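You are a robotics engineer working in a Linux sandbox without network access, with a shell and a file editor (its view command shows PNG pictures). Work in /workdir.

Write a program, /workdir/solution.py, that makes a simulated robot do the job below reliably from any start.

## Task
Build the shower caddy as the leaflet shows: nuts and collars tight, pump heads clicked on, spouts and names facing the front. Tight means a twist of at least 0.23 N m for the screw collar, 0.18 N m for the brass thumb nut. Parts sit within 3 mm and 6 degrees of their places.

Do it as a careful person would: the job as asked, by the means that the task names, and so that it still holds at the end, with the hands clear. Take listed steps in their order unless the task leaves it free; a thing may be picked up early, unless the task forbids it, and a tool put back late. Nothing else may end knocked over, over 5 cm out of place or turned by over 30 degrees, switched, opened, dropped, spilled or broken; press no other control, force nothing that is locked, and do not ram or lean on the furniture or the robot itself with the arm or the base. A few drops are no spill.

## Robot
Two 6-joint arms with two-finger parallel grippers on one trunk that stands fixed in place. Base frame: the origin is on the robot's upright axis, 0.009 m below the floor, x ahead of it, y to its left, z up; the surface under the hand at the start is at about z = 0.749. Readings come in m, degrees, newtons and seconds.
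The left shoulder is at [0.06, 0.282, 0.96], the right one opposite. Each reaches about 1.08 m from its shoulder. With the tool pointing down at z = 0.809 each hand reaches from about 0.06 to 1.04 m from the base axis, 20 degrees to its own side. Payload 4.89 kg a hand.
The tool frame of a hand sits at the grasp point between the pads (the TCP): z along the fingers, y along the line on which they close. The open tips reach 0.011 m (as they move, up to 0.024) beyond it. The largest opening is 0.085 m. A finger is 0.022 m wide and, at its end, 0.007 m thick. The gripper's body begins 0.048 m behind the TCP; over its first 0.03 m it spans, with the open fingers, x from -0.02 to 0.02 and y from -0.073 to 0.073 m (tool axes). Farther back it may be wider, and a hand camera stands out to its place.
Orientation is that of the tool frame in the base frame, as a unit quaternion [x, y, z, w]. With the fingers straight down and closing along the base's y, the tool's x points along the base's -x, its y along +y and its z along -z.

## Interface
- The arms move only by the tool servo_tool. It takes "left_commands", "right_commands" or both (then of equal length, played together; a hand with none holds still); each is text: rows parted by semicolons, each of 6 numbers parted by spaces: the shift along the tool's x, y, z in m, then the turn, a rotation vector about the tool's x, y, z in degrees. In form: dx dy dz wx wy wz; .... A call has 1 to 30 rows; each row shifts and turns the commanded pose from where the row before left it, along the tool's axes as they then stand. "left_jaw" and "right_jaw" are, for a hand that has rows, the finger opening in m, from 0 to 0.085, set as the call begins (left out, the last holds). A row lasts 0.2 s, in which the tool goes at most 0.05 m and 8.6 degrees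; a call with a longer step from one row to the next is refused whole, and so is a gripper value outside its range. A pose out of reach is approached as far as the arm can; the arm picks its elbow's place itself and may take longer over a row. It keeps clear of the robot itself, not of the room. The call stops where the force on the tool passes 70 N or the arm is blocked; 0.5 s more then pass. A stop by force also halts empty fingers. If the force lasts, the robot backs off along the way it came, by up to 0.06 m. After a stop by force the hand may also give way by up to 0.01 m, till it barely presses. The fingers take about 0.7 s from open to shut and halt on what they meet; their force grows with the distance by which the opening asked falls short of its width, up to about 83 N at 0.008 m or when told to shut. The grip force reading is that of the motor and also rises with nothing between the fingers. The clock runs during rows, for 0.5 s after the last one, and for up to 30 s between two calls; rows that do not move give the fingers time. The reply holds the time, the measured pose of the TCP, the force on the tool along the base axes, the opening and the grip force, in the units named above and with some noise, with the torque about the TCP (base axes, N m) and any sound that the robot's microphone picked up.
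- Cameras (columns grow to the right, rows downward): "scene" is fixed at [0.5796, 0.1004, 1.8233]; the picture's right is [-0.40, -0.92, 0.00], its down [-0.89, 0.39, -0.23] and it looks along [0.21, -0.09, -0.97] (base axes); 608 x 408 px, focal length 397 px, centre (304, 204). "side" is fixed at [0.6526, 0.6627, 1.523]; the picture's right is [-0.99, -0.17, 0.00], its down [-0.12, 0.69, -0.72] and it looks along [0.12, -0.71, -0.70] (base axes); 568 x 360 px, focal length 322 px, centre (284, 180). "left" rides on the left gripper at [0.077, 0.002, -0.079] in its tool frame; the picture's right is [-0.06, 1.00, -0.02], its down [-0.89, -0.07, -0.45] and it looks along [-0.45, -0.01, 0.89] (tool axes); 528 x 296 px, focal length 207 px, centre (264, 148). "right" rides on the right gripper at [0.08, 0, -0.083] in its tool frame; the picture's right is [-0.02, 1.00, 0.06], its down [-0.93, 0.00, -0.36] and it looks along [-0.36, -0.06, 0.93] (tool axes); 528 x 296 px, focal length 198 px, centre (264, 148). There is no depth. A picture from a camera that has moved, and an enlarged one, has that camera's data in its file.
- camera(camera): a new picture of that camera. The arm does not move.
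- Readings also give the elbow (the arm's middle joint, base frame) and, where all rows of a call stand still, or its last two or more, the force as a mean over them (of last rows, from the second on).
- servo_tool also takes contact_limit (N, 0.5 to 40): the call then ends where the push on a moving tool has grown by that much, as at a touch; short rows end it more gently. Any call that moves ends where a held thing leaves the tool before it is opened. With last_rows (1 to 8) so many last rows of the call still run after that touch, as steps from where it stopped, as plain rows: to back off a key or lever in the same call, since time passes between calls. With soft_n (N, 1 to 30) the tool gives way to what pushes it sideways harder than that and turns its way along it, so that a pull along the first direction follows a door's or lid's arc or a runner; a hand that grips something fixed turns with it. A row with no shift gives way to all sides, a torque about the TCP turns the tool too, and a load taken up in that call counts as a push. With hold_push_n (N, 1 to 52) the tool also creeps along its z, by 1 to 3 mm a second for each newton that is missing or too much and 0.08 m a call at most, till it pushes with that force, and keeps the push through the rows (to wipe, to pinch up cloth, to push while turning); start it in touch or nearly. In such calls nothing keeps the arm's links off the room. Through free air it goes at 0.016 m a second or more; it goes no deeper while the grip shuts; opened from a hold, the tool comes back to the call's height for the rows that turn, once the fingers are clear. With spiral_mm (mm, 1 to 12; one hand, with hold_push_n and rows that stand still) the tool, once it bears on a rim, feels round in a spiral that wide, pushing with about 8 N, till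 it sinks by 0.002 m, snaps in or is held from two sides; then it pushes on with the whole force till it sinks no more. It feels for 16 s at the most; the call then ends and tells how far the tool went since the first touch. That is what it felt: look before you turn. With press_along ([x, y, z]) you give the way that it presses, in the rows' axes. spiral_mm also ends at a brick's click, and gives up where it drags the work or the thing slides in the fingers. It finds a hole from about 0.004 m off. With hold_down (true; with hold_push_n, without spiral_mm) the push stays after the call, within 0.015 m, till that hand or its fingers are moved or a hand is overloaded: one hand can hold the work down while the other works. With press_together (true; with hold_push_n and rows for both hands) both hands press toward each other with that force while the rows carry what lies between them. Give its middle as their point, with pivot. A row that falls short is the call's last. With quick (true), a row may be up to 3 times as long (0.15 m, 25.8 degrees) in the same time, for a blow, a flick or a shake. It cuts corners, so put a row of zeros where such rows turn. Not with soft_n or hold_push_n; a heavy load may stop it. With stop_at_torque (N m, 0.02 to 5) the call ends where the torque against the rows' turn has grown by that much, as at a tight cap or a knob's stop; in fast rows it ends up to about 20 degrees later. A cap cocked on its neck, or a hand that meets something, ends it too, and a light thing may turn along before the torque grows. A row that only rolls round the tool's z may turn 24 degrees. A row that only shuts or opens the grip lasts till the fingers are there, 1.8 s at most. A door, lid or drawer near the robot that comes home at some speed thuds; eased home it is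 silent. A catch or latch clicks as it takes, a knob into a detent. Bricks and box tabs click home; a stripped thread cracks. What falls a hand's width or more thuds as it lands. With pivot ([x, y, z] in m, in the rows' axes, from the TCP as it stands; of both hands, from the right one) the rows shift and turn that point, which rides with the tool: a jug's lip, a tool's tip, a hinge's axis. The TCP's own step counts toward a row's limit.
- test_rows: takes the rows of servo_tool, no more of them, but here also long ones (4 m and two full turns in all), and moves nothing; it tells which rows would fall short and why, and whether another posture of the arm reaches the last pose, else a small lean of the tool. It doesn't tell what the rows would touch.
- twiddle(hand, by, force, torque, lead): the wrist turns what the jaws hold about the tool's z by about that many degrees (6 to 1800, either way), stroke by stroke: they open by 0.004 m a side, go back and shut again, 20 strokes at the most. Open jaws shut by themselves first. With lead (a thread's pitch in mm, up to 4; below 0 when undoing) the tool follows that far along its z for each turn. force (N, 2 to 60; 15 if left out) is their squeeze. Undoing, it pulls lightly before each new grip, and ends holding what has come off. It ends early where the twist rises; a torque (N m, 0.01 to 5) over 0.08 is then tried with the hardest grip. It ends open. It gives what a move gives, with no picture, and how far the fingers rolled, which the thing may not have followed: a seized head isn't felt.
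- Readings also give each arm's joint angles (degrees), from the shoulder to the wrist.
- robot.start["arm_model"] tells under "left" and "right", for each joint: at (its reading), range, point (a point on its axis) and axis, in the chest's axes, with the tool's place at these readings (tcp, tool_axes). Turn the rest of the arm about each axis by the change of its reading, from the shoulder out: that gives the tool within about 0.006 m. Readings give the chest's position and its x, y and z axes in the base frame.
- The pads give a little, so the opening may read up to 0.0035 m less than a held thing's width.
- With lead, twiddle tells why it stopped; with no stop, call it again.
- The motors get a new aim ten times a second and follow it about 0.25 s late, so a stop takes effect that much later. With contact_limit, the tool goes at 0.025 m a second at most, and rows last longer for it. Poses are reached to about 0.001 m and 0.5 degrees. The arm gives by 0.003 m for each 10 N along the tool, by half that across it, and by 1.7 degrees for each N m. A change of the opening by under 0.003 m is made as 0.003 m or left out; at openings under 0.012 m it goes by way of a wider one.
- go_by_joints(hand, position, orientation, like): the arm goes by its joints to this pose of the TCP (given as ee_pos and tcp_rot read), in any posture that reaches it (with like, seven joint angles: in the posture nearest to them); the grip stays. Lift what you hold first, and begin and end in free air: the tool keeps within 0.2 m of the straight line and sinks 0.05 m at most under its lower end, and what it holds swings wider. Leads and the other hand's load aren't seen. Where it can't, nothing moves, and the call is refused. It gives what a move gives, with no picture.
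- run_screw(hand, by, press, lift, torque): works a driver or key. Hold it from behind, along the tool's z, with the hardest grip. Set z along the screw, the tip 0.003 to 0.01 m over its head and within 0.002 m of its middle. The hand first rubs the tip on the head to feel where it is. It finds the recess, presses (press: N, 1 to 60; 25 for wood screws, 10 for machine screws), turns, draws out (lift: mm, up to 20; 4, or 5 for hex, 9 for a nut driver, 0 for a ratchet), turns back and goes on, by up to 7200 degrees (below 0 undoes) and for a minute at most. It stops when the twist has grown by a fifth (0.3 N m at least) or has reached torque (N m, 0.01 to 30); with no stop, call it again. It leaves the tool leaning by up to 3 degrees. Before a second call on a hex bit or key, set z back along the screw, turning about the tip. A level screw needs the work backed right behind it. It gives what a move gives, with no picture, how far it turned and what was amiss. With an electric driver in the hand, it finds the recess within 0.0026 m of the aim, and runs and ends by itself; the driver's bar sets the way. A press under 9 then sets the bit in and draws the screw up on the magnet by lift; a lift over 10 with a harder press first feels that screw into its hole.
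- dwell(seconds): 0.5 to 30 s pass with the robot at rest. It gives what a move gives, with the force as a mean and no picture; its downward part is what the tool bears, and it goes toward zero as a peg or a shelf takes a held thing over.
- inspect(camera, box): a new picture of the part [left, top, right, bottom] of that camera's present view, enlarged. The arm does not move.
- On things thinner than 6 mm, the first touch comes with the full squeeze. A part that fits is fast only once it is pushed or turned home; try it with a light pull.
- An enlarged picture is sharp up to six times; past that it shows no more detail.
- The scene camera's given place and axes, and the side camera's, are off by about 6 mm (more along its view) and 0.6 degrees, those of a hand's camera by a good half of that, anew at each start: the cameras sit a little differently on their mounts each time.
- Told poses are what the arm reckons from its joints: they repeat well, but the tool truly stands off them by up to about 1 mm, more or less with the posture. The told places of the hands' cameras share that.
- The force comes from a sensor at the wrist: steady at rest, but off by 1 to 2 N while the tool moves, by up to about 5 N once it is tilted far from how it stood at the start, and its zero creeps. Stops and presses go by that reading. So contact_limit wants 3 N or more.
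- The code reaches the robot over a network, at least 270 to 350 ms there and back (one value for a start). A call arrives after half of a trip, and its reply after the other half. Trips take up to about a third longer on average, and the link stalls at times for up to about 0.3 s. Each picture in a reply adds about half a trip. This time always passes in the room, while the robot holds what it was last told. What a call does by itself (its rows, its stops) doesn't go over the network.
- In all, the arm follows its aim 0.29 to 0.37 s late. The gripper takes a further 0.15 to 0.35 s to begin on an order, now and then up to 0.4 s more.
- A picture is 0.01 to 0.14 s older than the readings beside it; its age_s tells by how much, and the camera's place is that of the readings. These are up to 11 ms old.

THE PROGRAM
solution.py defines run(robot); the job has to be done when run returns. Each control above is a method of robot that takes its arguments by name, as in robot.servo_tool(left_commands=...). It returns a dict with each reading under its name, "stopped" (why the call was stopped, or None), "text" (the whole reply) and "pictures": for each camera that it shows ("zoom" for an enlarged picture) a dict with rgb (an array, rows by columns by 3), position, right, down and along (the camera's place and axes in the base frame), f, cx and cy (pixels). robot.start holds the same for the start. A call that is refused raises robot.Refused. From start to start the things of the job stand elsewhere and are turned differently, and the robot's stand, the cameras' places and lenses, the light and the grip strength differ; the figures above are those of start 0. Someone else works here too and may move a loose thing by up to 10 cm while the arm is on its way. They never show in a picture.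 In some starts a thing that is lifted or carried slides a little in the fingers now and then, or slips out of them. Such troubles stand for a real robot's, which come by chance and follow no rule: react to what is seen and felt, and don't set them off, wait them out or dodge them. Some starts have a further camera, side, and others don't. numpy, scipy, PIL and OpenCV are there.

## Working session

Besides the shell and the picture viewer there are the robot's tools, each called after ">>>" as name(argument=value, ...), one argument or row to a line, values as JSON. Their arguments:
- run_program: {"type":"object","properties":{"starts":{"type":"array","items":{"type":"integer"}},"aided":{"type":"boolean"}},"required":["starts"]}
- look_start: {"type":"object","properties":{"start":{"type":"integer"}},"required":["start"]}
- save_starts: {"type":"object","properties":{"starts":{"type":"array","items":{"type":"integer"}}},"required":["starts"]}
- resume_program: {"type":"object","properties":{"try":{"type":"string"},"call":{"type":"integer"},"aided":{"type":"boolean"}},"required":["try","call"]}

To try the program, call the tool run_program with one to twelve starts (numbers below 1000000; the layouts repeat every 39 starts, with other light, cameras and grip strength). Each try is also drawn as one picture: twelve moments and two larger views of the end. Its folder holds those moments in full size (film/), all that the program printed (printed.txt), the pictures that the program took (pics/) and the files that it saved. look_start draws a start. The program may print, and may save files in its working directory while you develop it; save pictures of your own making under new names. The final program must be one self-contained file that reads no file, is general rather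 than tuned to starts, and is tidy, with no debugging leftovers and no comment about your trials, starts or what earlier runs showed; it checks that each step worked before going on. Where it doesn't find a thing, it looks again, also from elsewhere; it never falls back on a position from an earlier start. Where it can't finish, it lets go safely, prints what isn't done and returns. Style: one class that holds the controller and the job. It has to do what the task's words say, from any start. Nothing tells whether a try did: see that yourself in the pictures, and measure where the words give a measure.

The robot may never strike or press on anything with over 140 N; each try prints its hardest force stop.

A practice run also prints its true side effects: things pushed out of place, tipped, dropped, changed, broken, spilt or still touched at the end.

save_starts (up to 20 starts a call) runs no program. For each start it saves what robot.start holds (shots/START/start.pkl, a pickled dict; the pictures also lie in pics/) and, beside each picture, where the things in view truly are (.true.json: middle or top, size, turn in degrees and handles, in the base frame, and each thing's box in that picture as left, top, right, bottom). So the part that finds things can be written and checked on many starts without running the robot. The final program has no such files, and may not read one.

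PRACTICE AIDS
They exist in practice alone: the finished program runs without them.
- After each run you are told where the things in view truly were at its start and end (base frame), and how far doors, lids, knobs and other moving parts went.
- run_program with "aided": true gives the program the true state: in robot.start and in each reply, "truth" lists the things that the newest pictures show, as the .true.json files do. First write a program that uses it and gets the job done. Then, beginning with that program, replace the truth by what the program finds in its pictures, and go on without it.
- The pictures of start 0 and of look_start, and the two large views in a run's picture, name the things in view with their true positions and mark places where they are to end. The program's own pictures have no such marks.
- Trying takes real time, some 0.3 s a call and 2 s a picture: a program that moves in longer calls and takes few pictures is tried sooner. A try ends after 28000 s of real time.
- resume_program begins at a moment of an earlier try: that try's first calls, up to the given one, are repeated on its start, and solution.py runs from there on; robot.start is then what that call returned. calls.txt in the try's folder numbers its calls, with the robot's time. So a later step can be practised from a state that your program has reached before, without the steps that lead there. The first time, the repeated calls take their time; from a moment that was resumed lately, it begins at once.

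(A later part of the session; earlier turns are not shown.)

```bash
cd /workdir && cat src/e_look.py
```

```text
# ---------------------------------------------------------------- the job

class CaddyBuilder:
    """Finds the kit, brings the base within reach and puts the parts on in the leaflet's order."""

    APPROACH, RELEASE = 14, 8
    TRIES = 6
    COLOURS = ("green", "orange", "pink")
    PARK = ((420, 600, 1100), 0, 0)
    LOOKOUTS = (((660, 170, 1080), 0, -8), ((780, 480, 1050), -50, -5), ((520, 520, 1100), -15, 0))

    def __init__(self, robot):
        self.robot = robot
        self.reading, self.tools = None, {}
        self.note(robot.start)
        self.lens = {camera: robot.start["pictures"][camera] for camera in ("scene", *HANDS)}
        self.mount = {hand: inverse(self.tool(hand)) @ camera_pose(self.lens[hand]) for hand in HANDS}
        self.fix = {camera: np.eye(4) for camera in self.lens}
        self.cast = {}
        self.wood = np.array([0.9, 0.06])
        self.scale = 1.0
        self.table = 740.0
        self.floor = np.full(MAP_SIZE, self.table, np.float32)
        self.things = []
        self.base = None
        self.held = None
        self.grasps = {}
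        self.steps = leaflet(self.COLOURS)

    # ------------------------------------------------------------ readings and pictures

    def note(self, reply):
        self.reading = reply
        for hand in HANDS:
            turn = np.degrees(Rotation.from_quat(reply[f"{hand}_tcp_rot"]).as_rotvec())
            self.tools[hand] = frame(1000 * np.array(reply[f"{hand}_ee_pos"]), turn)

    def tool(self, hand):
        return self.tools[hand]

    def gap(self, hand):
        return 1000 * self.reading[f"{hand}_finger_gap"]

    def force(self, hand):
        return np.array(self.reading[f"{hand}_contact_force"])

    def twist(self, hand):
        return self.reading[f"{hand}_wrist_torque"][2]

    def enlarge(self, camera, box):
        return self.robot.inspect(camera=camera, box=[int(edge) for edge in box])["pictures"]["zoom"]

    def develop(self, camera, picture):
        """Makes a view with the camera's true place, the fingers before it and tones relative to the table."""
        view = new_view(camera, picture)
        view.pose = view.told @ self.fix[camera]
        if camera in HANDS:
            view.tool = view.told @ inverse(self.mount[camera])
            view.blockers = [(finger_shape(self.gap(camera)), view.tool)]
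        if camera not in self.cast:
            pixels = project(view, np.mgrid[680:1050:8, -450:450:8, :1].reshape(3, -1).T + self.table * Z)
            tones = sample(view.tone, pixels[within(view, pixels)])
            self.cast[camera] = np.median(tones[tones[:, 0] < np.percentile(tones[:, 0], 30) + 0.08], axis=0)
            tones = (tones - self.cast[camera])[:, :2]
            for spread in (0.36, 0.2, 0.1) if camera == "scene" else ():
                self.wood = np.median([self.wood, *tones[length((tones - self.wood) * (1, 3)) < spread]], axis=0)
        view.tone, view.wood = view.tone - self.cast[camera], self.wood
        table = length(view.tone[::3, ::3, :2]) < 0.06
        if table.mean() > 0.03:
            view.tone[..., 2] -= np.median(view.tone[::3, ::3, 2][table])
        return view

    def overview(self, camera):
        """All that a camera sees, twice enlarged."""
        high, wide = np.array(self.lens[camera]["rgb"].shape[:2]) // 2
        tiles = [[self.enlarge(camera, (x, y, x + wide, y + high)) for x in (0, wide)] for y in (0, high)]
        whole = np.vstack([np.hstack([tile["rgb"] for tile in row]) for row in tiles])
        return camera, dict(tiles[0][0], rgb=whole)

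    def close_up(self, hand, points, margin):
        """A hand camera's picture, enlarged as far as it still shows the points with a margin."""
        lens = self.lens[hand]
        local = apply(inverse(self.tool(hand) @ self.mount[hand] @ self.fix[hand]), points)
        depth = np.maximum(local[:, 2:], 40)
        size = np.array(lens["rgb"].shape[1::-1])
        low = np.maximum((lens["f"] * (local[:, :2] - margin) / depth).min(0) + size / 2, 0)
        high = np.minimum((lens["f"] * (local[:, :2] + margin) / depth).max(0) + size / 2, size)
        half = np.floor(size / 2 * np.clip(((high - low) / size).max(), 1 / 6, 1))
        middle = np.clip(np.round((low + high) / 2), half, size - half)
        view = self.develop(hand, self.enlarge(hand, (*(middle - half), *(middle + half))))
        self.tools[hand] = view.tool
        return view

    def survey(self, lookouts):
        """Overviews by both hands from the lookouts, after one by the scene camera with the arms clear."""
        pictures = []
        for lookout in lookouts:
            self.station_both(*lookout)
            pictures += [self.overview(hand) for hand in HANDS]
        self.station_both(*self.PARK)
        return [self.develop(*picture) for picture in [self.overview("scene"), *pictures]]

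    # ------------------------------------------------------------ finding things

    def new_thing(self, name, colour=None):
        shape = np.array(SHAPES[name], float) * np.r_[[self.scale] * 8, 1]
        corners = np.vstack(hulls(shape))
        middle = (corners.min(0) + corners.max(0)) / 2 * (1, 1, 0.1 if name == "base" else 1)
        return Record(name=name, kind=KINDS[name], colour=colour or KINDS[name].colour, shape=shape,
                      hulls=hulls(shape), corners=corners, middle=middle, pose=None, seat=None, fast=False,
                      checked=False, radius=length((corners - middle) * (1, 1, 0.3)).max())

    def resting(self, thing, fallen):
        """The ways in which a thing may rest on the table, with its middle over the origin."""
        poses = [frame((self.table + level * self.scale) * Z) for level in thing.kind.stands]
        for turn in thing.kind.lies if fallen else ():
            lowest = apply(frame(turn=turn), thing.corners)[:, 2].min()
            poses.append(frame((self.table - lowest) * Z, turn))
        return [moved(pose, -apply(pose, thing.middle) * (1, 1, 0)) for pose in poses]

    def others(self, *but):
        return [thing for thing in self.things if not any(thing is other for other in but)]

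    def blobs(self, view, thing):
        """The middle and half extent, in pixels, of each patch of the thing's colour that nothing known explains."""
        known = [outline for other in self.things if other.colour == thing.colour
                 for outline in silhouette(view, other, other.pose)]
        known += [project(view, apply(place, hull)) for shape, place in view.blockers for hull in hulls(shape)]
        explained = cv2.dilate(fill(np.zeros(view.size[::-1], np.uint8), known, 1), np.ones((7, 7)))
        mask = cv2.morphologyEx(shade(view, thing.colour) & (1 - explained), cv2.MORPH_OPEN, np.ones((3, 3)))
        _, _, stats, middles = cv2.connectedComponentsWithStats(mask)
        found = []
        for (_, _, wide, high, area), pixel in zip(stats[1:], middles[1:]):
            point = sight(view, pixel, (self.table + thing.middle[2]) * Z)
            size = pixel_size(view, point)
            least = 0.15 * np.prod(np.sort(np.ptp(thing.corners, axis=0))[:2])
            on_table = 500 < point[0] < 1170 and -1 < self.floor[cells(point)] - self.table < 50
            if on_table and max(least, 40) < area * size ** 2 < 40 * thing.radius ** 2 + 9000:
                found.append((pixel, max(wide, high) / 2 * size))
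        return found

    def match(self, view, thing, rest, pixel, reach):
        """The best score and pose of a thing that rests so near a pixel, whichever way it is turned."""
        middle = sight(view, pixel, apply(rest, thing.middle))
        sides = thing.kind.sides * (2 if thing.name == "name" else 1) if rest[2, 2] > 0.9 else 1
        poses = frame(middle * (1, 1, 0)) @ about(Z, np.arange(0, 360 / sides, 10 if sides > 2 else 6)) @ rest
        return sweep(view, thing, poses, np.clip(reach, 15, 200))

    def settle(self, views, thing, pose, reach=6, swing=4, depth=0.25, others=()):
        """Searches the first view near a pose, then fits the thing to all views. Returns support and pose."""
        turns = [0] if thing.kind.sides == ROUND and abs(pose[2, 2]) > 0.9 else np.linspace(-swing, swing, 3 + swing)
        poses = moved(pose, turn=np.outer(turns, Z), pivot=apply(pose, thing.middle))
        _, pose = sweep(views[0], thing, poses, reach, others=[*views[0].blockers, *others])
        tilt = 3 if thing.name == "name" or thing.name == "pump" and not thing.seat else 0.1
        return refine(views, thing, pose, (3, 3, depth, tilt, tilt, 3), others=others)

    def spot(self, views, wanted, fallen=False):
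        """Looks for the wanted things, all of one colour, and adds those that it finds to the known ones."""
        wanted = list(wanted)
        for view in views:
            guesses = [(*self.match(view, thing, rest, pixel, reach), thing.name)
                       for thing in {thing.name: thing for thing in wanted}.values()
                       for pixel, reach in self.blobs(view, thing) for rest in self.resting(thing, fallen)]
            guesses.sort(key=lambda guess: -guess[0])
            fits = []
            for score, pose, name in guesses[:2 * len(wanted) + 3]:
                thing = next(thing for thing in wanted if thing.name == name)
                _, pose = self.settle([view], thing, pose)
                clear, pose = refine(views, thing, pose, (3, 3, 0.3, 0.1, 0.1, 3), others=self.screens(thing, pose))
                filled = np.max([coverage(each, thing, pose, thing.colour) for each in views])
                fits.append((clear + 0.3 * score, clear, filled, name, pose))
            for _, clear, filled, name, pose in sorted(fits, key=lambda fit: -fit[0]):
                thing = next((thing for thing in wanted if thing.name == name), None)
                if thing and clear > 0.35 and filled > 0.3 and not self.taken(thing, pose):
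                    thing.pose, thing.clear = pose, clear
                    self.things.append(thing)
                    wanted = [other for other in wanted if other is not thing]
            if not wanted:
                return

    def screens(self, thing, pose, near=170):
        """The shapes and poses of what stands near enough to hide the thing."""
        slot = [(np.array(block(60, 18, 0, 8 * self.scale) + hollow(60, 2.6, 1, 8)), pose)]
        around = [(other.shape, other.pose) for other in self.others(thing, self.held and self.held.thing)
                  if length((other.pose - pose)[:2, 3]) < near + other.radius]
        return around + slot * self.racked(thing, pose)

    def racked(self, thing, pose):
        """Whether this is a name plate that stands in its wooden rack."""
        return bool(thing.name == "name" and not thing.seat and pose[2, 2] > 0.9 and 3 < pose[2, 3] - self.table < 9)

    def fit(self, views, thing, reach):
        """Measures a thing that should be within reach of where it is thought to be."""
        clear, pose = self.settle(views, thing, thing.pose, reach, depth=2 if len(views) > 1 else 0.25,
                                  others=self.screens(thing, thing.pose))
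        if clear < 0.35:
            raise RuntimeError(f"the {thing.name} is not where it should be")
        self.correct(thing, pose)

    def correct(self, thing, pose):
        """Notes a thing's pose. With the base or the lock plate on it, the whole caddy shifts and turns."""
        if thing is self.base or thing is self.landmark():
            was = thing.pose
            shift, turn = (pose - was)[:3, 3] * (1, 1, 0), wrap(heading(pose) - heading(was)) * Z
            for other in self.things:
                if other.seat or other is self.base:
                    other.pose = moved(other.pose, shift, turn, was[:3, 3])
        thing.pose = pose

    def landmark(self):
        """The part by which the caddy is best seen from above."""
        return next((plate for plate in self.known("plate") if plate.seat), self.base)

    def look_from(self, hand, poses, points, margin):
        """Close-ups of the points from each pose, the last one first. The hand stands at the first pose."""
        views = [self.close_up(hand, points, margin)]
        for pose in poses[1:]:
            self.steer(hand, pose)
            views.insert(0, self.close_up(hand, points, margin))
        return views

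    def locate(self, hand, thing, reach):
        """Measures a thing from where the hand is and from beside that."""
        poses = self.vantages(hand, self.tool(hand), self.gap(hand))[::-1]
        self.fit(self.look_from(hand, poses, self.visible(thing), reach + 3)[::-1], thing, reach)

    def visible(self, thing):
        """The corners of a thing, less those that are sunk in a bottle or a rack."""
        low = 95 * self.scale if thing.name == "pump" and thing.pose[2, 2] > 0.9 else 0
        return apply(thing.pose, thing.corners[thing.corners[:, 2] >= low])

    def read_name(self, view, thing):
        """Turns a name plate's pose so that its lettering faces the front. Returns whether it had to."""
        facing = np.sign(apply(inverse(thing.pose), view.pose[:3, 3])[1])
        face = np.mgrid[-21:21:0.5, :1, 11:23:0.5].reshape(3, -1).T + 2 * facing * Y
        paleness = sample(view.light, project(view, apply(thing.pose, self.scale * face))).min(1)
        dull, bright = np.percentile(paleness, (25, 93))
        thing.checked = bright / dull
        if (bright > 1.35 * dull) == (facing < 0):
            return False
        thing.pose = thing.pose @ about(Z, 180)
        return True

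    def map_floor(self, views):
        """Maps the table top, with the stands on it as low humps and the leaflet as a high one."""
        ground = np.dstack([np.moveaxis(np.indices(MAP_SIZE), 0, -1) * CELL + MAP_CORNER, np.full(MAP_SIZE, self.table)])
        bare = np.zeros(MAP_SIZE, np.uint8)
        for view in views:
            pixels = project(view, ground)
            bare |= sample(shade(view, "table"), pixels, cv2.INTER_NEAREST) & within(view, pixels)
        patches, _ = ndimage.label(narrowed(bare, 6))
        top = cv2.findNonZero((patches == 1 + np.bincount(patches.ravel())[1:].argmax()).astype(np.uint8))
        top = widened(fill(np.zeros(MAP_SIZE, np.uint8), [top[:, 0]], 1), 3)
        loose = fill(np.zeros(MAP_SIZE, np.uint8), [ground_plan(apply(thing.pose, thing.corners)) for thing in self.things
                                                    if thing.name not in ("plate", "name")], 1)
        unexplained = top & (1 - bare) & (1 - widened(loose, 8))
        self.floor = np.where(top, self.table, self.table - 50).astype(np.float32)
        self.floor[widened(narrowed(unexplained, 3), 3) > 0] = self.table + 11 * self.scale
        self.floor[widened(narrowed(unexplained, 48), 68) & unexplained > 0] = self.table + 300

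    def taken(self, thing, pose):
        """Whether a known thing already fills the place."""
        core = apply(pose, thing.middle + 0.7 * (thing.corners - thing.middle))
        return any(np.mean(distance(other.shape, apply(inverse(other.pose), core)) < 1) > 0.15
                   for other in self.others(thing) if other.name not in ("rack", "base"))

    def missing(self):
        """New things for all of the kit that is not known, in groups that may be mistaken for each other."""
        groups = [[(name, None, 1)] for name in ("base", "plate", "tray", "rack")]
        groups += [[(name, colour, 1)] for name in ("bottle", "name") for colour in self.COLOURS]
        groups += [[("pump", None, 3)], [("head", None, 3), ("collar", None, 3)], [("nut", None, 2)]]
        groups = [[self.new_thing(name, colour) for name, colour, count in group
                   for _ in range(count - len(self.known(name, colour)))] for group in groups]
        return [group for group in groups if group]

    def known(self, name, colour=None):
        return [thing for thing in self.things if thing.name == name and colour in (None, thing.colour)]

    def aim_at_fingers(self, hand, views):
        """Corrects a hand camera's place so that it sees the pads where they are."""
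        pads = pad_edges(self.gap(hand))
        grain = cv2.GaussianBlur(sum(view.grain for view in views), (0, 0), 1.5)
        shifts = np.mgrid[-10:10.1:1, -10:10.1:0.8, -12:12.1:1].reshape(3, -1).T
        pixels = project(views[0], pads[::3, :3] - shifts[:, None], self.mount[hand])
        normals = edge_pixels(views[0], pads[::3], np.eye(4), self.mount[hand])[1]
        rough = moved(self.mount[hand], shifts[(sample(grain, pixels) * doubled(normals)).sum((1, 2)).argmax()])
        x = adjust([(view, pads) for view in views], lambda x: [(np.eye(4), moved(rough, x[:3], x[3:]))] * len(views),
                   (3, 3, 3, 0.3, 0.3, 0.3), (3, 2, 1.5, 1, 0.7))
        self.fix[hand] = inverse(self.mount[hand]) @ moved(rough, x[:3], x[3:])
        for view in views:
            view.pose = view.told @ self.fix[hand]

    def gauge(self, views):
        """Finds the base and, from where the hands' sight lines to it meet, the kit's size and the table's height."""
        for view in views:
            guesses = []
            for self.scale in (0.94, 1.0, 1.06):
                base = self.new_thing("base")
                for pixel, reach in self.blobs(view, base):
                    score, pose = self.match(view, base, self.resting(base, False)[0], pixel, reach)
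                    guesses += [(score, self.scale, base, pose @ about(Z, turn)) for turn in (0, 180)]
            fits = [(*self.settle([view], base, pose, 12, depth=20), scale, base)
                    for _, scale, base, pose in sorted(guesses, key=lambda guess: -guess[0])[:6]]
            clear, pose, self.scale, base = max(fits, key=lambda fit: fit[0], default=(0, None, 1.0, None))
            if clear > 0.4:
                break
        else:
            raise RuntimeError("the base is not to be seen")
        eye = view.pose[:3, 3]
        stretch = (self.table - eye[2]) / (pose[2, 3] - eye[2])
        self.scale *= stretch
        base, pose = self.new_thing("base"), moved(pose, (pose[:3, 3] - eye) * (stretch - 1))
        fits = [(view.pose[:3, 3], *self.settle([view], base, pose, 35, 2, 20)) for view in views]
        good = sorted(fits[1:], key=lambda fit: -fit[1])[:4]
        system = np.vstack([np.c_[np.eye(3), eye - seen[:3, 3]] for eye, _, seen in good])
        *where, stretch = np.linalg.lstsq(system, np.concatenate([eye for eye, _, _ in good]), rcond=None)[0]
        self.scale, self.table = self.scale * stretch, where[2]
        base = self.new_thing("base")
        base.pose = frame(where, heading(good[0][2]) * Z)
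        self.base, self.things = base, [base]
        eye, _, seen = fits[0]
        views[0].pose = moved(views[0].pose, where - (eye + (seen[:3, 3] - eye) * stretch))
        self.fix["scene"] = inverse(views[0].told) @ views[0].pose

    def calibrate(self, views, things):
        """Fits the cameras' places, the kit's size and the table's height to the pads and to these things."""
        cameras = list(self.fix)
        items = [(view, i, seen_edges(view, thing.shape, thing.pose, view.blockers + self.screens(thing, thing.pose), 6))
                 for view in views for i, thing in enumerate(things)]
        items = [item for item in items if len(item[2]) >= 12]
        items += [(view, None, pad_edges(self.gap(view.camera))) for view in views if view.camera in HANDS]

        def unpack(x):
            fixes = {camera: self.fix[camera] @ frame(part[:3], part[3:])
                     for camera, part in zip(cameras, x[2:20].reshape(3, 6))}
            return fixes, [moved(thing.pose, (dx, dy, x[1]), turn * Z)
                           for thing, (dx, dy, turn) in zip(things, x[20:].reshape(-1, 3))]

        def place(x):
            fixes, poses = unpack(x)
            grow = np.diag([1 + x[0]] * 3 + [1])
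            return [(view.tool if i is None else poses[i] @ grow, view.told @ fixes[view.camera]) for view, i, _ in items]

        sigmas = [0.02, 5] + [10] * 3 + [0.6] * 3 + ([2] * 3 + [0.3] * 3) * 2 + [3, 3, 1] * len(things)
        x = adjust([(view, found) for view, _, found in items], place, sigmas, (3, 2, 1.5, 1, 1))
        self.fix, poses = unpack(x)
        self.scale, self.table = self.scale * (1 + x[0]), self.table + x[1]
        for thing in self.things:
            vars(thing).update(vars(self.new_thing(thing.name, thing.colour)), pose=moved(thing.pose, x[1] * Z))
        for thing, pose in zip(things, poses):
            thing.pose = pose
        for view in views:
            view.pose = view.told @ self.fix[view.camera]

    def first_look(self):
        views = self.survey(self.LOOKOUTS)
        for hand in HANDS:
            self.aim_at_fingers(hand, [view for view in views if view.camera == hand])
        self.gauge(views)
        self.calibrate(views, self.things)
        for name in ("plate", "tray"):
            self.spot(views, [self.new_thing(name)])
        self.calibrate(views, self.things)
        for group in self.missing():
            if group[0].name in ("rack", "bottle"):
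                self.spot(views, group)
        self.map_floor(views)
        for group in self.missing():
            self.spot(views, group)
        self.calibrate(views, [thing for thing in self.things if thing.name in ("base", "plate", "collar", "nut")])
        self.map_floor(views)
        return views

    def review(self):
        """Looks the table over again: forgets what is not where it was, and finds what is missing."""
        for lookouts in (self.LOOKOUTS[:1], self.LOOKOUTS):
            views = self.survey(lookouts)
            for thing in self.others(self.base, *self.known("rack")):
                if not thing.seat:
                    clear, _ = refine(views, thing, thing.pose, (2, 2, 0.3, 0.1, 0.1, 2), others=self.screens(thing, thing.pose))
                    if clear < 0.35:
                        self.things = self.others(thing)
            for group in self.missing():
                self.spot(views, group, fallen=True)
            if not self.missing():
                return
```

```bash
cd /workdir && cat src/f_move.py
```

```text
    # ------------------------------------------------------------ moving

    def play(self, steps, jaw=None, **options):
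        """Sends each hand its steps, one for each row. Returns whether a stop that was asked for ended them."""
        count = max(map(len, steps.values()))
        for first in range(0, count, 30):
            call = dict(options)
            for hand, each in steps.items():
                part = np.array([*each, *[STILL] * (count - len(each))][first:first + 30])
                rows = np.c_[part[:, :3, 3] / 1000, turn_between(STILL, part)]
                call[f"{hand}_commands"] = "; ".join(" ".join(f"{value:.6f}" for value in row) for row in rows)
                if jaw is not None:
                    call[f"{hand}_jaw"] = float(np.clip(jaw, 0, 85)) / 1000
            self.note(self.robot.servo_tool(**call))
            stopped = self.reading["stopped"]
            if stopped and ("left the tool" in stopped or not set(options) - {"quick"}):
                raise RuntimeError(stopped)
            if stopped:
                return True
        return False

    def lead(self, hand, poses, rest=0, **options):
        """Leads a hand through the poses and lets it rest for some rows."""
        return self.play({hand: steps_along([self.tool(hand), *poses]) + [STILL] * rest}, **options)

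    def steer(self, hand, goal, **options):
        self.lead(hand, eased(self.tool(hand), goal), **options)

    def feel(self, hand, goal, force=5, step=2.0):
        """Moves slowly to a pose. Returns whether a touch ended the move."""
        return self.lead(hand, straight(self.tool(hand), goal, step), contact_limit=force)

    def jaws(self, hand, opening):
        self.play({hand: [STILL]}, opening)

    def clearance(self, hand, opening, margin):
        """A function that tells how far the hand, with what it holds, could sink from each of some poses."""
        held = self.held if self.held and self.held.hand == hand else None
        chart = widened(relief(self.floor, self.others(held and held.thing)), margin)
        points = np.vstack([skin(finger_shape(opening), 8), HAND_SKIN]
                           + ([apply(held.offset, underside(held.thing.shape))] if held else []))
        return lambda tools: np.minimum(headroom(chart, apply(tools, points)),
                                        headroom(chart, posture(hand, tools).underside))

    def vantages(self, hand, home, opening):
        """Poses to look from: one beside the home pose, if there is room for that, and the home pose."""
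        clearance, shares, choices = self.clearance(hand, opening, 8), np.linspace(0.2, 1, 9), []
        for shift in (60, -60, 40, -40):
            way = moved(home, np.outer(shift * shares, home[:3, 1]))
            rise = max(np.max((4 - clearance(way)) / shares), 0)
            pose = moved(way[-1], rise * Z)
            if rise < 50 and posture(hand, pose).span < FULL_SPAN + 6:
                choices.append((rise - 0.7 * abs(shift) + 0.01 * posture(hand, pose).span, pose))
        return [pose for _, pose in sorted(choices, key=lambda choice: choice[0])[:1]] + [home]

    def path(self, hand, goal, opening):
        """Poses that take a hand, and what it holds, over all that is in the way and down to the goal."""
        start, clearance = self.tool(hand), self.clearance(hand, opening, 12)

        def room(tools):
            if self.held and self.held.hand == hand:
                return clearance(tools) - (30 if self.held.thing is self.base else 16)
            return np.minimum(clearance(tools) - 25, tools[:, 2, 3] - self.table - 170)

        way = route(hand, start, goal, room)
        poses = eased(start, way[0])
        for a, b in zip(way, way[1:]):
            poses += straight(a, b, 48, 8.4)
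        return poses + eased(way[-1], goal)

    def travel(self, hand, goal, jaw=None):
        """Takes a hand to a pose through free air, after the other hand has made way."""
        for other in HANDS:
            if other != hand and length((self.tool(other) - station(other, *self.PARK))[:3, 3]) > 30:
                self.lead(other, self.path(other, station(other, *self.PARK), self.gap(other)))
        self.lead(hand, self.path(hand, goal, max(jaw or 0, self.gap(hand))), jaw=jaw)

    def station_both(self, *place):
        paths = {hand: self.path(hand, station(hand, *place), 85) for hand in HANDS}
        self.play({hand: steps_along([self.tool(hand), *paths[hand]]) for hand in HANDS}, 85)

    def let_go(self, hand, rise):
        """Opens the fingers a little and lifts the hand."""
        self.held = None
        self.jaws(hand, self.gap(hand) + self.RELEASE + 1)
        self.steer(hand, moved(self.tool(hand), rise * Z))

    # ------------------------------------------------------------ planning

    def charts(self, *but):
        chart = relief(self.floor, self.others(*but))
        return {margin: widened(chart, margin) for margin in (2, 5, 10, 20)}

    def options(self, thing, pose, charts, slack):
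        """For a thing in this pose: the cheapest grasp and its cost, by hand and family."""
        if thing.name not in self.grasps:
            self.grasps[thing.name] = grasps(thing, self.scale)
        best = {}
        for width in {grasp.width for grasp in self.grasps[thing.name]}:
            group = [grasp for grasp in self.grasps[thing.name] if grasp.width == width]
            tools = self.off_table(pose @ np.array([grasp.pose for grasp in group]), width)
            for hand in HANDS:
                costs = strain(hand, tools, width + slack, charts, max(thing.kind.entry + 20, 40))
                for i in np.flatnonzero(np.isfinite(costs) & (abs(tools[:, 2, 1]) < 0.12)):
                    if costs[i] < best.get((hand, group[i].family), [np.inf])[0]:
                        best[hand, group[i].family] = (costs[i], group[i])
        return best

    def off_table(self, tools, width):
        """Tool poses raised as far as it takes for the pads to clear the table."""
        lowest = apply(tools, np.array([(11, 0, tip(width)), (-11, 0, tip(width))]))[..., 2].min(-1)
        return moved(tools, np.multiply.outer(np.maximum(self.table + 0.8 - lowest, 0), Z))

    def free(self, chart, poses, points):
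        """In which of the poses the points all lie over bare table."""
        return np.all(abs(chart[cells(apply(poses, points))] - self.table) < 1, axis=-1)

    def stopover(self, thing, picks, places, charts):
        """A pose on the table in which a thing can be put down and taken anew, and the plan that gets it there."""
        spots = np.mgrid[620:900:20, -500:501:20, :1].reshape(3, -1).T + self.table * Z
        around = np.vstack([ring(0, 0, 0, 0, 0, r, 5) for r in np.linspace(0, thing.radius + 25, 5)])
        spots = spots[self.free(charts[10], frame(spots), around)]
        poses = [thing.pose @ about(Z, 180)] if self.racked(thing, thing.pose) else []
        for target in ((700, 0), (720, thing.pose[1, 3] / 2), (720, thing.pose[1, 3])) if len(spots) else ():
            spot = spots[length(spots[:, :2] - target).argmin()]
            turns = np.arange(0, 360 / thing.kind.sides, 30)
            poses += list(frame(spot) @ about(Z, turns) @ frame(-thing.middle * (1, 1, 0)))
        ways = []
        for pose in poses:
            there = self.options(thing, pose, charts, self.APPROACH)
            first, second = pair(picks, there), pair(there, places)
            if first and second:
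                ways.append((first.cost + second.cost - 40 * self.racked(thing, pose), pose, first))
        return min(ways, key=lambda way: way[0], default=(0, None, None))[1:]

    # ------------------------------------------------------------ taking and placing

    def hover(self, hand, home, opening, thing, reach):
        """Brings the open hand to a pose over a thing and measures the thing on arriving. Returns the last picture."""
        poses = self.vantages(hand, reachable(hand, home), opening)
        self.travel(hand, poses[0], opening)
        views = self.look_from(hand, poses, self.visible(thing), reach + 3)
        self.fit(views, thing, reach)
        return views[0]

    def reach_for(self, thing, plan):
        home = moved(thing.pose @ plan.pick.pose, np.clip(thing.radius, 40, 135) * Z)
        return self.hover(plan.hand, home, plan.pick.width + self.APPROACH, thing, 14)

    def take(self, thing, plan):
        """Grips the thing that the hand hovers over."""
        hand, width = plan.hand, plan.pick.width
        goal = self.off_table(thing.pose @ plan.pick.pose, width)
        above = moved(goal, (self.tool(hand)[2, 3] - goal[2, 3]) * Z)
        self.lead(hand, straight(self.tool(hand), reachable(hand, above))
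                  + eased(reachable(hand, above), moved(goal, 20 * Z)))
        if self.feel(hand, goal, 6, 4) and self.tool(hand)[2, 3] > goal[2, 3] + 2.5:
            raise RuntimeError(f"the fingers met something beside the {thing.name}")
        self.jaws(hand, width - thing.kind.squeeze)
        if not -4.5 < self.gap(hand) - width < 2.5 or self.gap(hand) < 1.5:
            raise RuntimeError(f"the {thing.name} is not between the fingers")
        offset = inverse(self.tool(hand)) @ thing.pose
        nominal = inverse(plan.pick.pose)
        offset = moved(inverse(plan.place.pose), apply(offset - nominal, plan.pick.point) * (1, 0, 1))
        self.held = Record(thing=thing, hand=hand, offset=offset, point=plan.place.point, width=width,
                           origin=self.tool(hand) @ offset)

    def carry(self, pose):
        self.travel(self.held.hand, pose @ inverse(self.held.offset))
        self.held.thing.pose = self.in_hand()

    def in_hand(self):
        return self.tool(self.held.hand) @ self.held.offset

    def check_grip(self, view):
        """Measures how the held thing sits in the fingers."""
        held, thing, tool = self.held, self.held.thing, self.tool(self.held.hand)
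        give = min(self.gap(held.hand) / held.width, 1) if thing.name == "bottle" else 1
        squash = tool @ np.diag([1, give, 1, 1]) @ inverse(tool)
        pose, closing = squash @ self.in_hand(), tool[:3, 1]
        axes = np.array([np.cross(closing, pose[:3, 2]), closing, pose[:3, 2]]).T
        pivot = apply(pose, held.point)
        clear, found = refine([view], thing, pose, (0.7, 0.4, 0.3, 0.2, 0.7, 1), axes, pivot)
        if clear < 0.58:
            swung = moved(pose, turn=np.outer(np.arange(-12, 13, 2), closing), pivot=pivot)
            _, guess = sweep(view, thing, swung, 8, axes[:, 0], view.blockers)
            slid = refine([view], thing, guess, (1, 1, 1, 0.3, 2, 3), axes, pivot)
            clear, found = slid if slid[0] > max(clear + 0.08, 0.5) else (clear, found)
        if clear > 0.3:
            held.offset = inverse(squash @ tool) @ found
        elif coverage(view, thing, pose, thing.colour) < 0.3:
            raise RuntimeError(f"the {thing.name} has left the fingers")

    def put_down(self, pose):
        """Stands the held thing on the table, or back in its rack."""
        hand, thing = self.held.hand, self.held.thing
        entry = thing.kind.entry * self.scale if pose[2, 3] > self.table + 3 else 0
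        self.carry(moved(pose, (entry + 10) * Z))
        self.check_grip(self.close_up(hand, apply(self.in_hand(), thing.corners), 8))
        self.steer(hand, moved(pose, (entry + 4) * Z) @ inverse(self.held.offset))
        self.feel(hand, moved(pose, -1.5 * Z) @ inverse(self.held.offset), 3)
        thing.pose = pose
        self.let_go(hand, 40)

    def line_up(self, step):
        """Carries the held thing over its seat and measures both there."""
        hand, thing, host = self.held.hand, self.held.thing, self.host(step)
        entry = thing.kind.entry * self.scale
        above = moved(self.seat(step), (entry + 10) * Z)
        poses = self.vantages(hand, above @ inverse(self.held.offset), self.gap(hand))
        self.travel(hand, poses[0])
        mouth = apply(moved(above, -32 * Z), thing.corners * (1, 1, 0))
        views = self.look_from(hand, poses, np.vstack([mouth, apply(above, thing.corners)]), 14)
        self.check_grip(views[0])
        for view in views:
            view.blockers.append((thing.shape, view.tool @ self.held.offset))
        if within(views[0], project(views[0], mouth)).any():
            self.fit(views, host, 6)

    def lower(self, hand, goal, kind):
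        """Lowers the held thing until it is borne, not just rubbed. Returns whether it is in its seat then."""
        target, push = moved(goal, -Z), kind.push
        for _ in range(5):
            before = self.tool(hand)[2, 3]
            self.feel(hand, target, push, 2 if kind.entry < 50 else 4)
            above = self.tool(hand)[2, 3] - goal[2, 3]
            if above < min(1.3 + kind.entry / 2, 5):
                return True
            if push > kind.push and before - self.tool(hand)[2, 3] < 1.5:
                break
            target, push = moved(self.tool(hand), -(above + 1) * Z), kind.push + 4
        return False

    def seek(self, hand, goal, kind):
        """Lowers the held thing into its seat. Where it catches, it is lifted and tried at the likeliest spot left."""
        spots = np.mgrid[-4:4.1:0.4, -4:4.1:0.4, :1].reshape(3, -1).T * kind.play
        chance = np.exp(-0.5 * (length(spots) / kind.play / 1.5) ** 2)
        covers = np.exp(-(length(spots[:, None] - spots) / kind.play) ** 4)
        aim = np.zeros(3)
        for _ in range(8):
            if self.lower(hand, moved(goal, aim), kind):
                return True
            off = (self.tool(hand) - goal)[:3, 3]
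            chance *= 1 - 0.9 * np.exp(-(length(spots[:, :2] - off[:2]) / kind.play) ** 4)
            aim = spots[np.argmax(covers @ chance)]
            self.lead(hand, [moved(self.tool(hand), 2 * Z), moved(goal, aim + (off[2] + 2) * Z)])
        return False

    def insert(self, step):
        """Sets the held thing into its seat, lets go and looks whether it is there."""
        hand, thing = self.held.hand, self.held.thing
        for _ in range(3):
            self.line_up(step)
            goal = self.seat(step) @ inverse(self.held.offset)
            self.steer(hand, moved(goal, (thing.kind.entry * self.scale + 3) * Z))
            if self.seek(hand, goal, thing.kind):
                break
        else:
            raise RuntimeError(f"the {thing.name} does not go in")
        thing.pose, thing.seat = self.seat(step), step
        if thing.name == "head" and self.press(hand):
            self.fasten(thing)
        self.let_go(hand, 40)
        self.confirm(hand, thing)

    def host(self, step):
        """The thing that guides a step's part into its seat."""
        place = apply(self.base.pose, self.scale * step.place)
        return min((thing for thing in self.known(step.host) if thing.seat or thing is self.base),
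                   key=lambda thing: length(thing.pose[:2, 3] - place[:2]))

    def seat(self, step):
        """The pose in which a step's part is let go."""
        pose, host = self.base.pose @ frame(self.scale * step.place), self.host(step)
        if host is not self.base:
            pose[:3, 3] = apply(host.pose, self.scale * (step.place - host.seat.place))
        return pose

    def confirm(self, hand, thing):
        """Checks by sight that a thing sits where it is meant to."""
        meant = thing.pose
        self.locate(hand, thing, 5)
        off = apply(thing.pose, thing.middle) - apply(meant, thing.middle)
        turn = turn_between(meant, thing.pose) * (1, 1, thing.kind.sides < ROUND)
        if length(off * (1, 1, 0.6)) > 3 or length(turn) > 5:
            raise RuntimeError(f"the {thing.name} sits askew")

    # ------------------------------------------------------------ screwing and pressing

    def fast_pose(self, thing):
        """Where a seated thing is once it is screwed or pressed home."""
        return moved(self.seat(thing.seat), -thing.seat.sink * self.scale * Z)

    def fasten(self, thing):
        thing.pose, thing.fast = self.fast_pose(thing), True

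    def stroke_plan(self, thing):
        """The hand, and the tool poses 10 degrees apart, of the handiest clockwise stroke round a thing."""
        charts, turns, choices = self.charts(thing), about(Z, -10 * np.arange(72)), []
        for grasp in self.grasps[thing.name]:
            for hand in HANDS if grasp.closing == 0 and grasp.hold is thing.kind.grips[0] else ():
                tools = turns @ grasp.pose
                placed = self.fast_pose(thing) @ tools
                costs = strain(hand, placed, grasp.width + self.RELEASE, charts, 30)
                runs, count = ndimage.label(np.isfinite(costs))
                choices += [(np.mean(costs[runs == run]) + grasp.cost + 900 / np.sum(runs == run), hand, grasp,
                             tools[runs == run][:31]) for run in range(1, count + 1) if np.sum(runs == run) > 3]
        if not choices:
            raise RuntimeError(f"no hand can turn the {thing.name}")
        return min(choices, key=lambda choice: choice[0])[1:]

    def swing(self, hand, axis, angle, pace, sink=0.0):
        """Poses that take a hand clockwise round an upright axis."""
        shares = np.linspace(0, 1, int(abs(angle) / pace) + 2)[:, None]
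        return list(moved(self.tool(hand), -sink * shares * Z, -angle * shares * Z, axis)[1:])

    def tighten(self, hand, axis, jaw, torque, angle):
        """Grips anew and turns bit by bit, by the angle at most. Returns whether the twist has passed the torque."""
        self.play({hand: [STILL] * 3}, self.gap(hand) + self.RELEASE)
        slack, twists = self.twist(hand), [0.0]
        self.jaws(hand, jaw)
        for count in range(int(angle / 3)):
            self.lead(hand, self.swing(hand, axis, 3, 2))
            twists.append(self.twist(hand) - slack)
            if min(twists[-2:]) > torque + 0.09 or (twists[-1] > torque + 0.22 and twists[-2] > 0.1):
                return True
            if count > 3 and max(twists) < 0.05:
                break
        return False

    def screw(self, thing):
        """Runs a nut or collar down its thread stroke by stroke and tightens it."""
        step = thing.seat
        hand, grasp, arc = self.stroke_plan(thing)
        opening, span, pitch = grasp.width + self.RELEASE, 10 * (len(arc) - 1), step.pitch / 360
        facing = heading(self.base.pose) * Z
        self.hover(hand, frame(thing.pose[:3, 3] + 30 * Z, facing) @ arc[0], opening, thing, 5)
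        axis = thing.pose[:3, 3]
        first, depth = frame(axis, facing) @ arc[0], axis[2] - self.fast_pose(thing)[2, 3]

        def swung():
            return (heading(first @ inverse(self.tool(hand))) + 20) % 360 - 20

        sunk, squeeze, firmness, tight = 0.0, 4.0, 28, False
        self.steer(hand, moved(first, 12 * Z))
        self.feel(hand, first, 8, 4)
        for _ in range(int(1.7 * step.sink / pitch / span) + 3):
            stroke = moved(np.array(self.swing(hand, axis, span, 8.4 if grasp.tilt else 23, pitch * span)), -Z)
            snug = self.lead(hand, [self.tool(hand)] * 2 + list(stroke), jaw=grasp.width - squeeze,
                             stop_at_torque=0.12 + 0.006 * abs(grasp.tilt))
            squeeze = np.clip(squeeze * firmness / max(self.reading[f"{hand}_gripper_force"], 10), 3, 9)
            if snug and span - swung() > 30:
                before = swung()
                tight = self.tighten(hand, axis, grasp.width - squeeze, step.torque, min(span - before, 45))
                firmness *= 1.3 if swung() - before > 25 else 1
            if tight or firmness > 60:
                break
            sunk = min(sunk + pitch * swung(), depth)
            back = [self.tool(hand)] * 2 + self.swing(hand, axis, -swung(), 14 if grasp.tilt else 25)
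            self.lead(hand, back + [moved(first, -sunk * Z)], jaw=opening, quick=True)
        self.let_go(hand, 30)
        thing.pose = moved(thing.pose, -(depth if tight else sunk) * Z)
        self.locate(hand, thing, 5)
        if not tight or thing.pose[2, 3] > self.fast_pose(thing)[2, 3] + 2.8:
            raise RuntimeError(f"the {thing.name} does not get tight")
        self.follow_caddy(hand)
        self.fasten(thing)

    def follow_caddy(self, hand):
        """Looks from higher up whether the caddy has shifted or turned."""
        landmark = self.landmark()
        above = frame(apply(landmark.pose, landmark.middle) * (1, 1, 0) + (0, 0, self.table + 260))
        self.travel(hand, reachable(hand, above @ about(Y, -10) @ DOWN))
        view = self.close_up(hand, self.visible(landmark), 40)
        clear, pose = self.settle([view], landmark, landmark.pose, 50, 20, others=self.screens(landmark, landmark.pose))
        if clear < 0.35:
            raise RuntimeError("the caddy has moved")
        self.correct(landmark, pose)

    def press(self, hand):
        """Presses straight down until something snaps, then eases off. Returns whether it snapped."""
        start, rest, snapped = self.tool(hand), self.force(hand)[2], False
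        for _ in range(14):
            load, drift = self.force(hand)[2] - rest, (self.tool(hand) - start)[:3, 3]
            if snapped or load > 57 or drift[2] < -20:
                break
            shift = -drift * (1, 1, 0) - np.clip(0.3 * (60 - load), 3.5, 9) * Z
            self.lead(hand, straight(self.tool(hand), moved(self.tool(hand), shift), 4))
            snapped = "snap" in self.reading["text"]
        for _ in range(6):
            load = self.force(hand)[2] - rest
            if load > 4:
                self.lead(hand, straight(self.tool(hand), moved(self.tool(hand), 0.42 * load * Z), 8))
        return snapped

    def click_on(self, thing):
        """Presses a head that stands on its stem down with the shut fingertips."""
        top = Record(name="head top", kind=HEAD_TOP, shape=thing.shape)
        choices = self.options(top, moved(thing.pose, -20 * Z), self.charts(thing, *self.known("pump")), 0)
        plan = pair(choices, choices)
        if not plan:
            raise RuntimeError("no hand can press the head")
        self.hover(plan.hand, moved(thing.pose @ plan.pick.pose, 25 * Z), 0, thing, 5)
        self.steer(plan.hand, moved(thing.pose @ plan.pick.pose, 6 * Z))
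        self.feel(plan.hand, moved(thing.pose @ plan.pick.pose, -6 * Z), 4)
        snapped = self.press(plan.hand)
        self.steer(plan.hand, moved(self.tool(plan.hand), 30 * Z))
        if not snapped:
            raise RuntimeError("the head does not click on")
        self.fasten(thing)
        self.confirm(plan.hand, thing)
```

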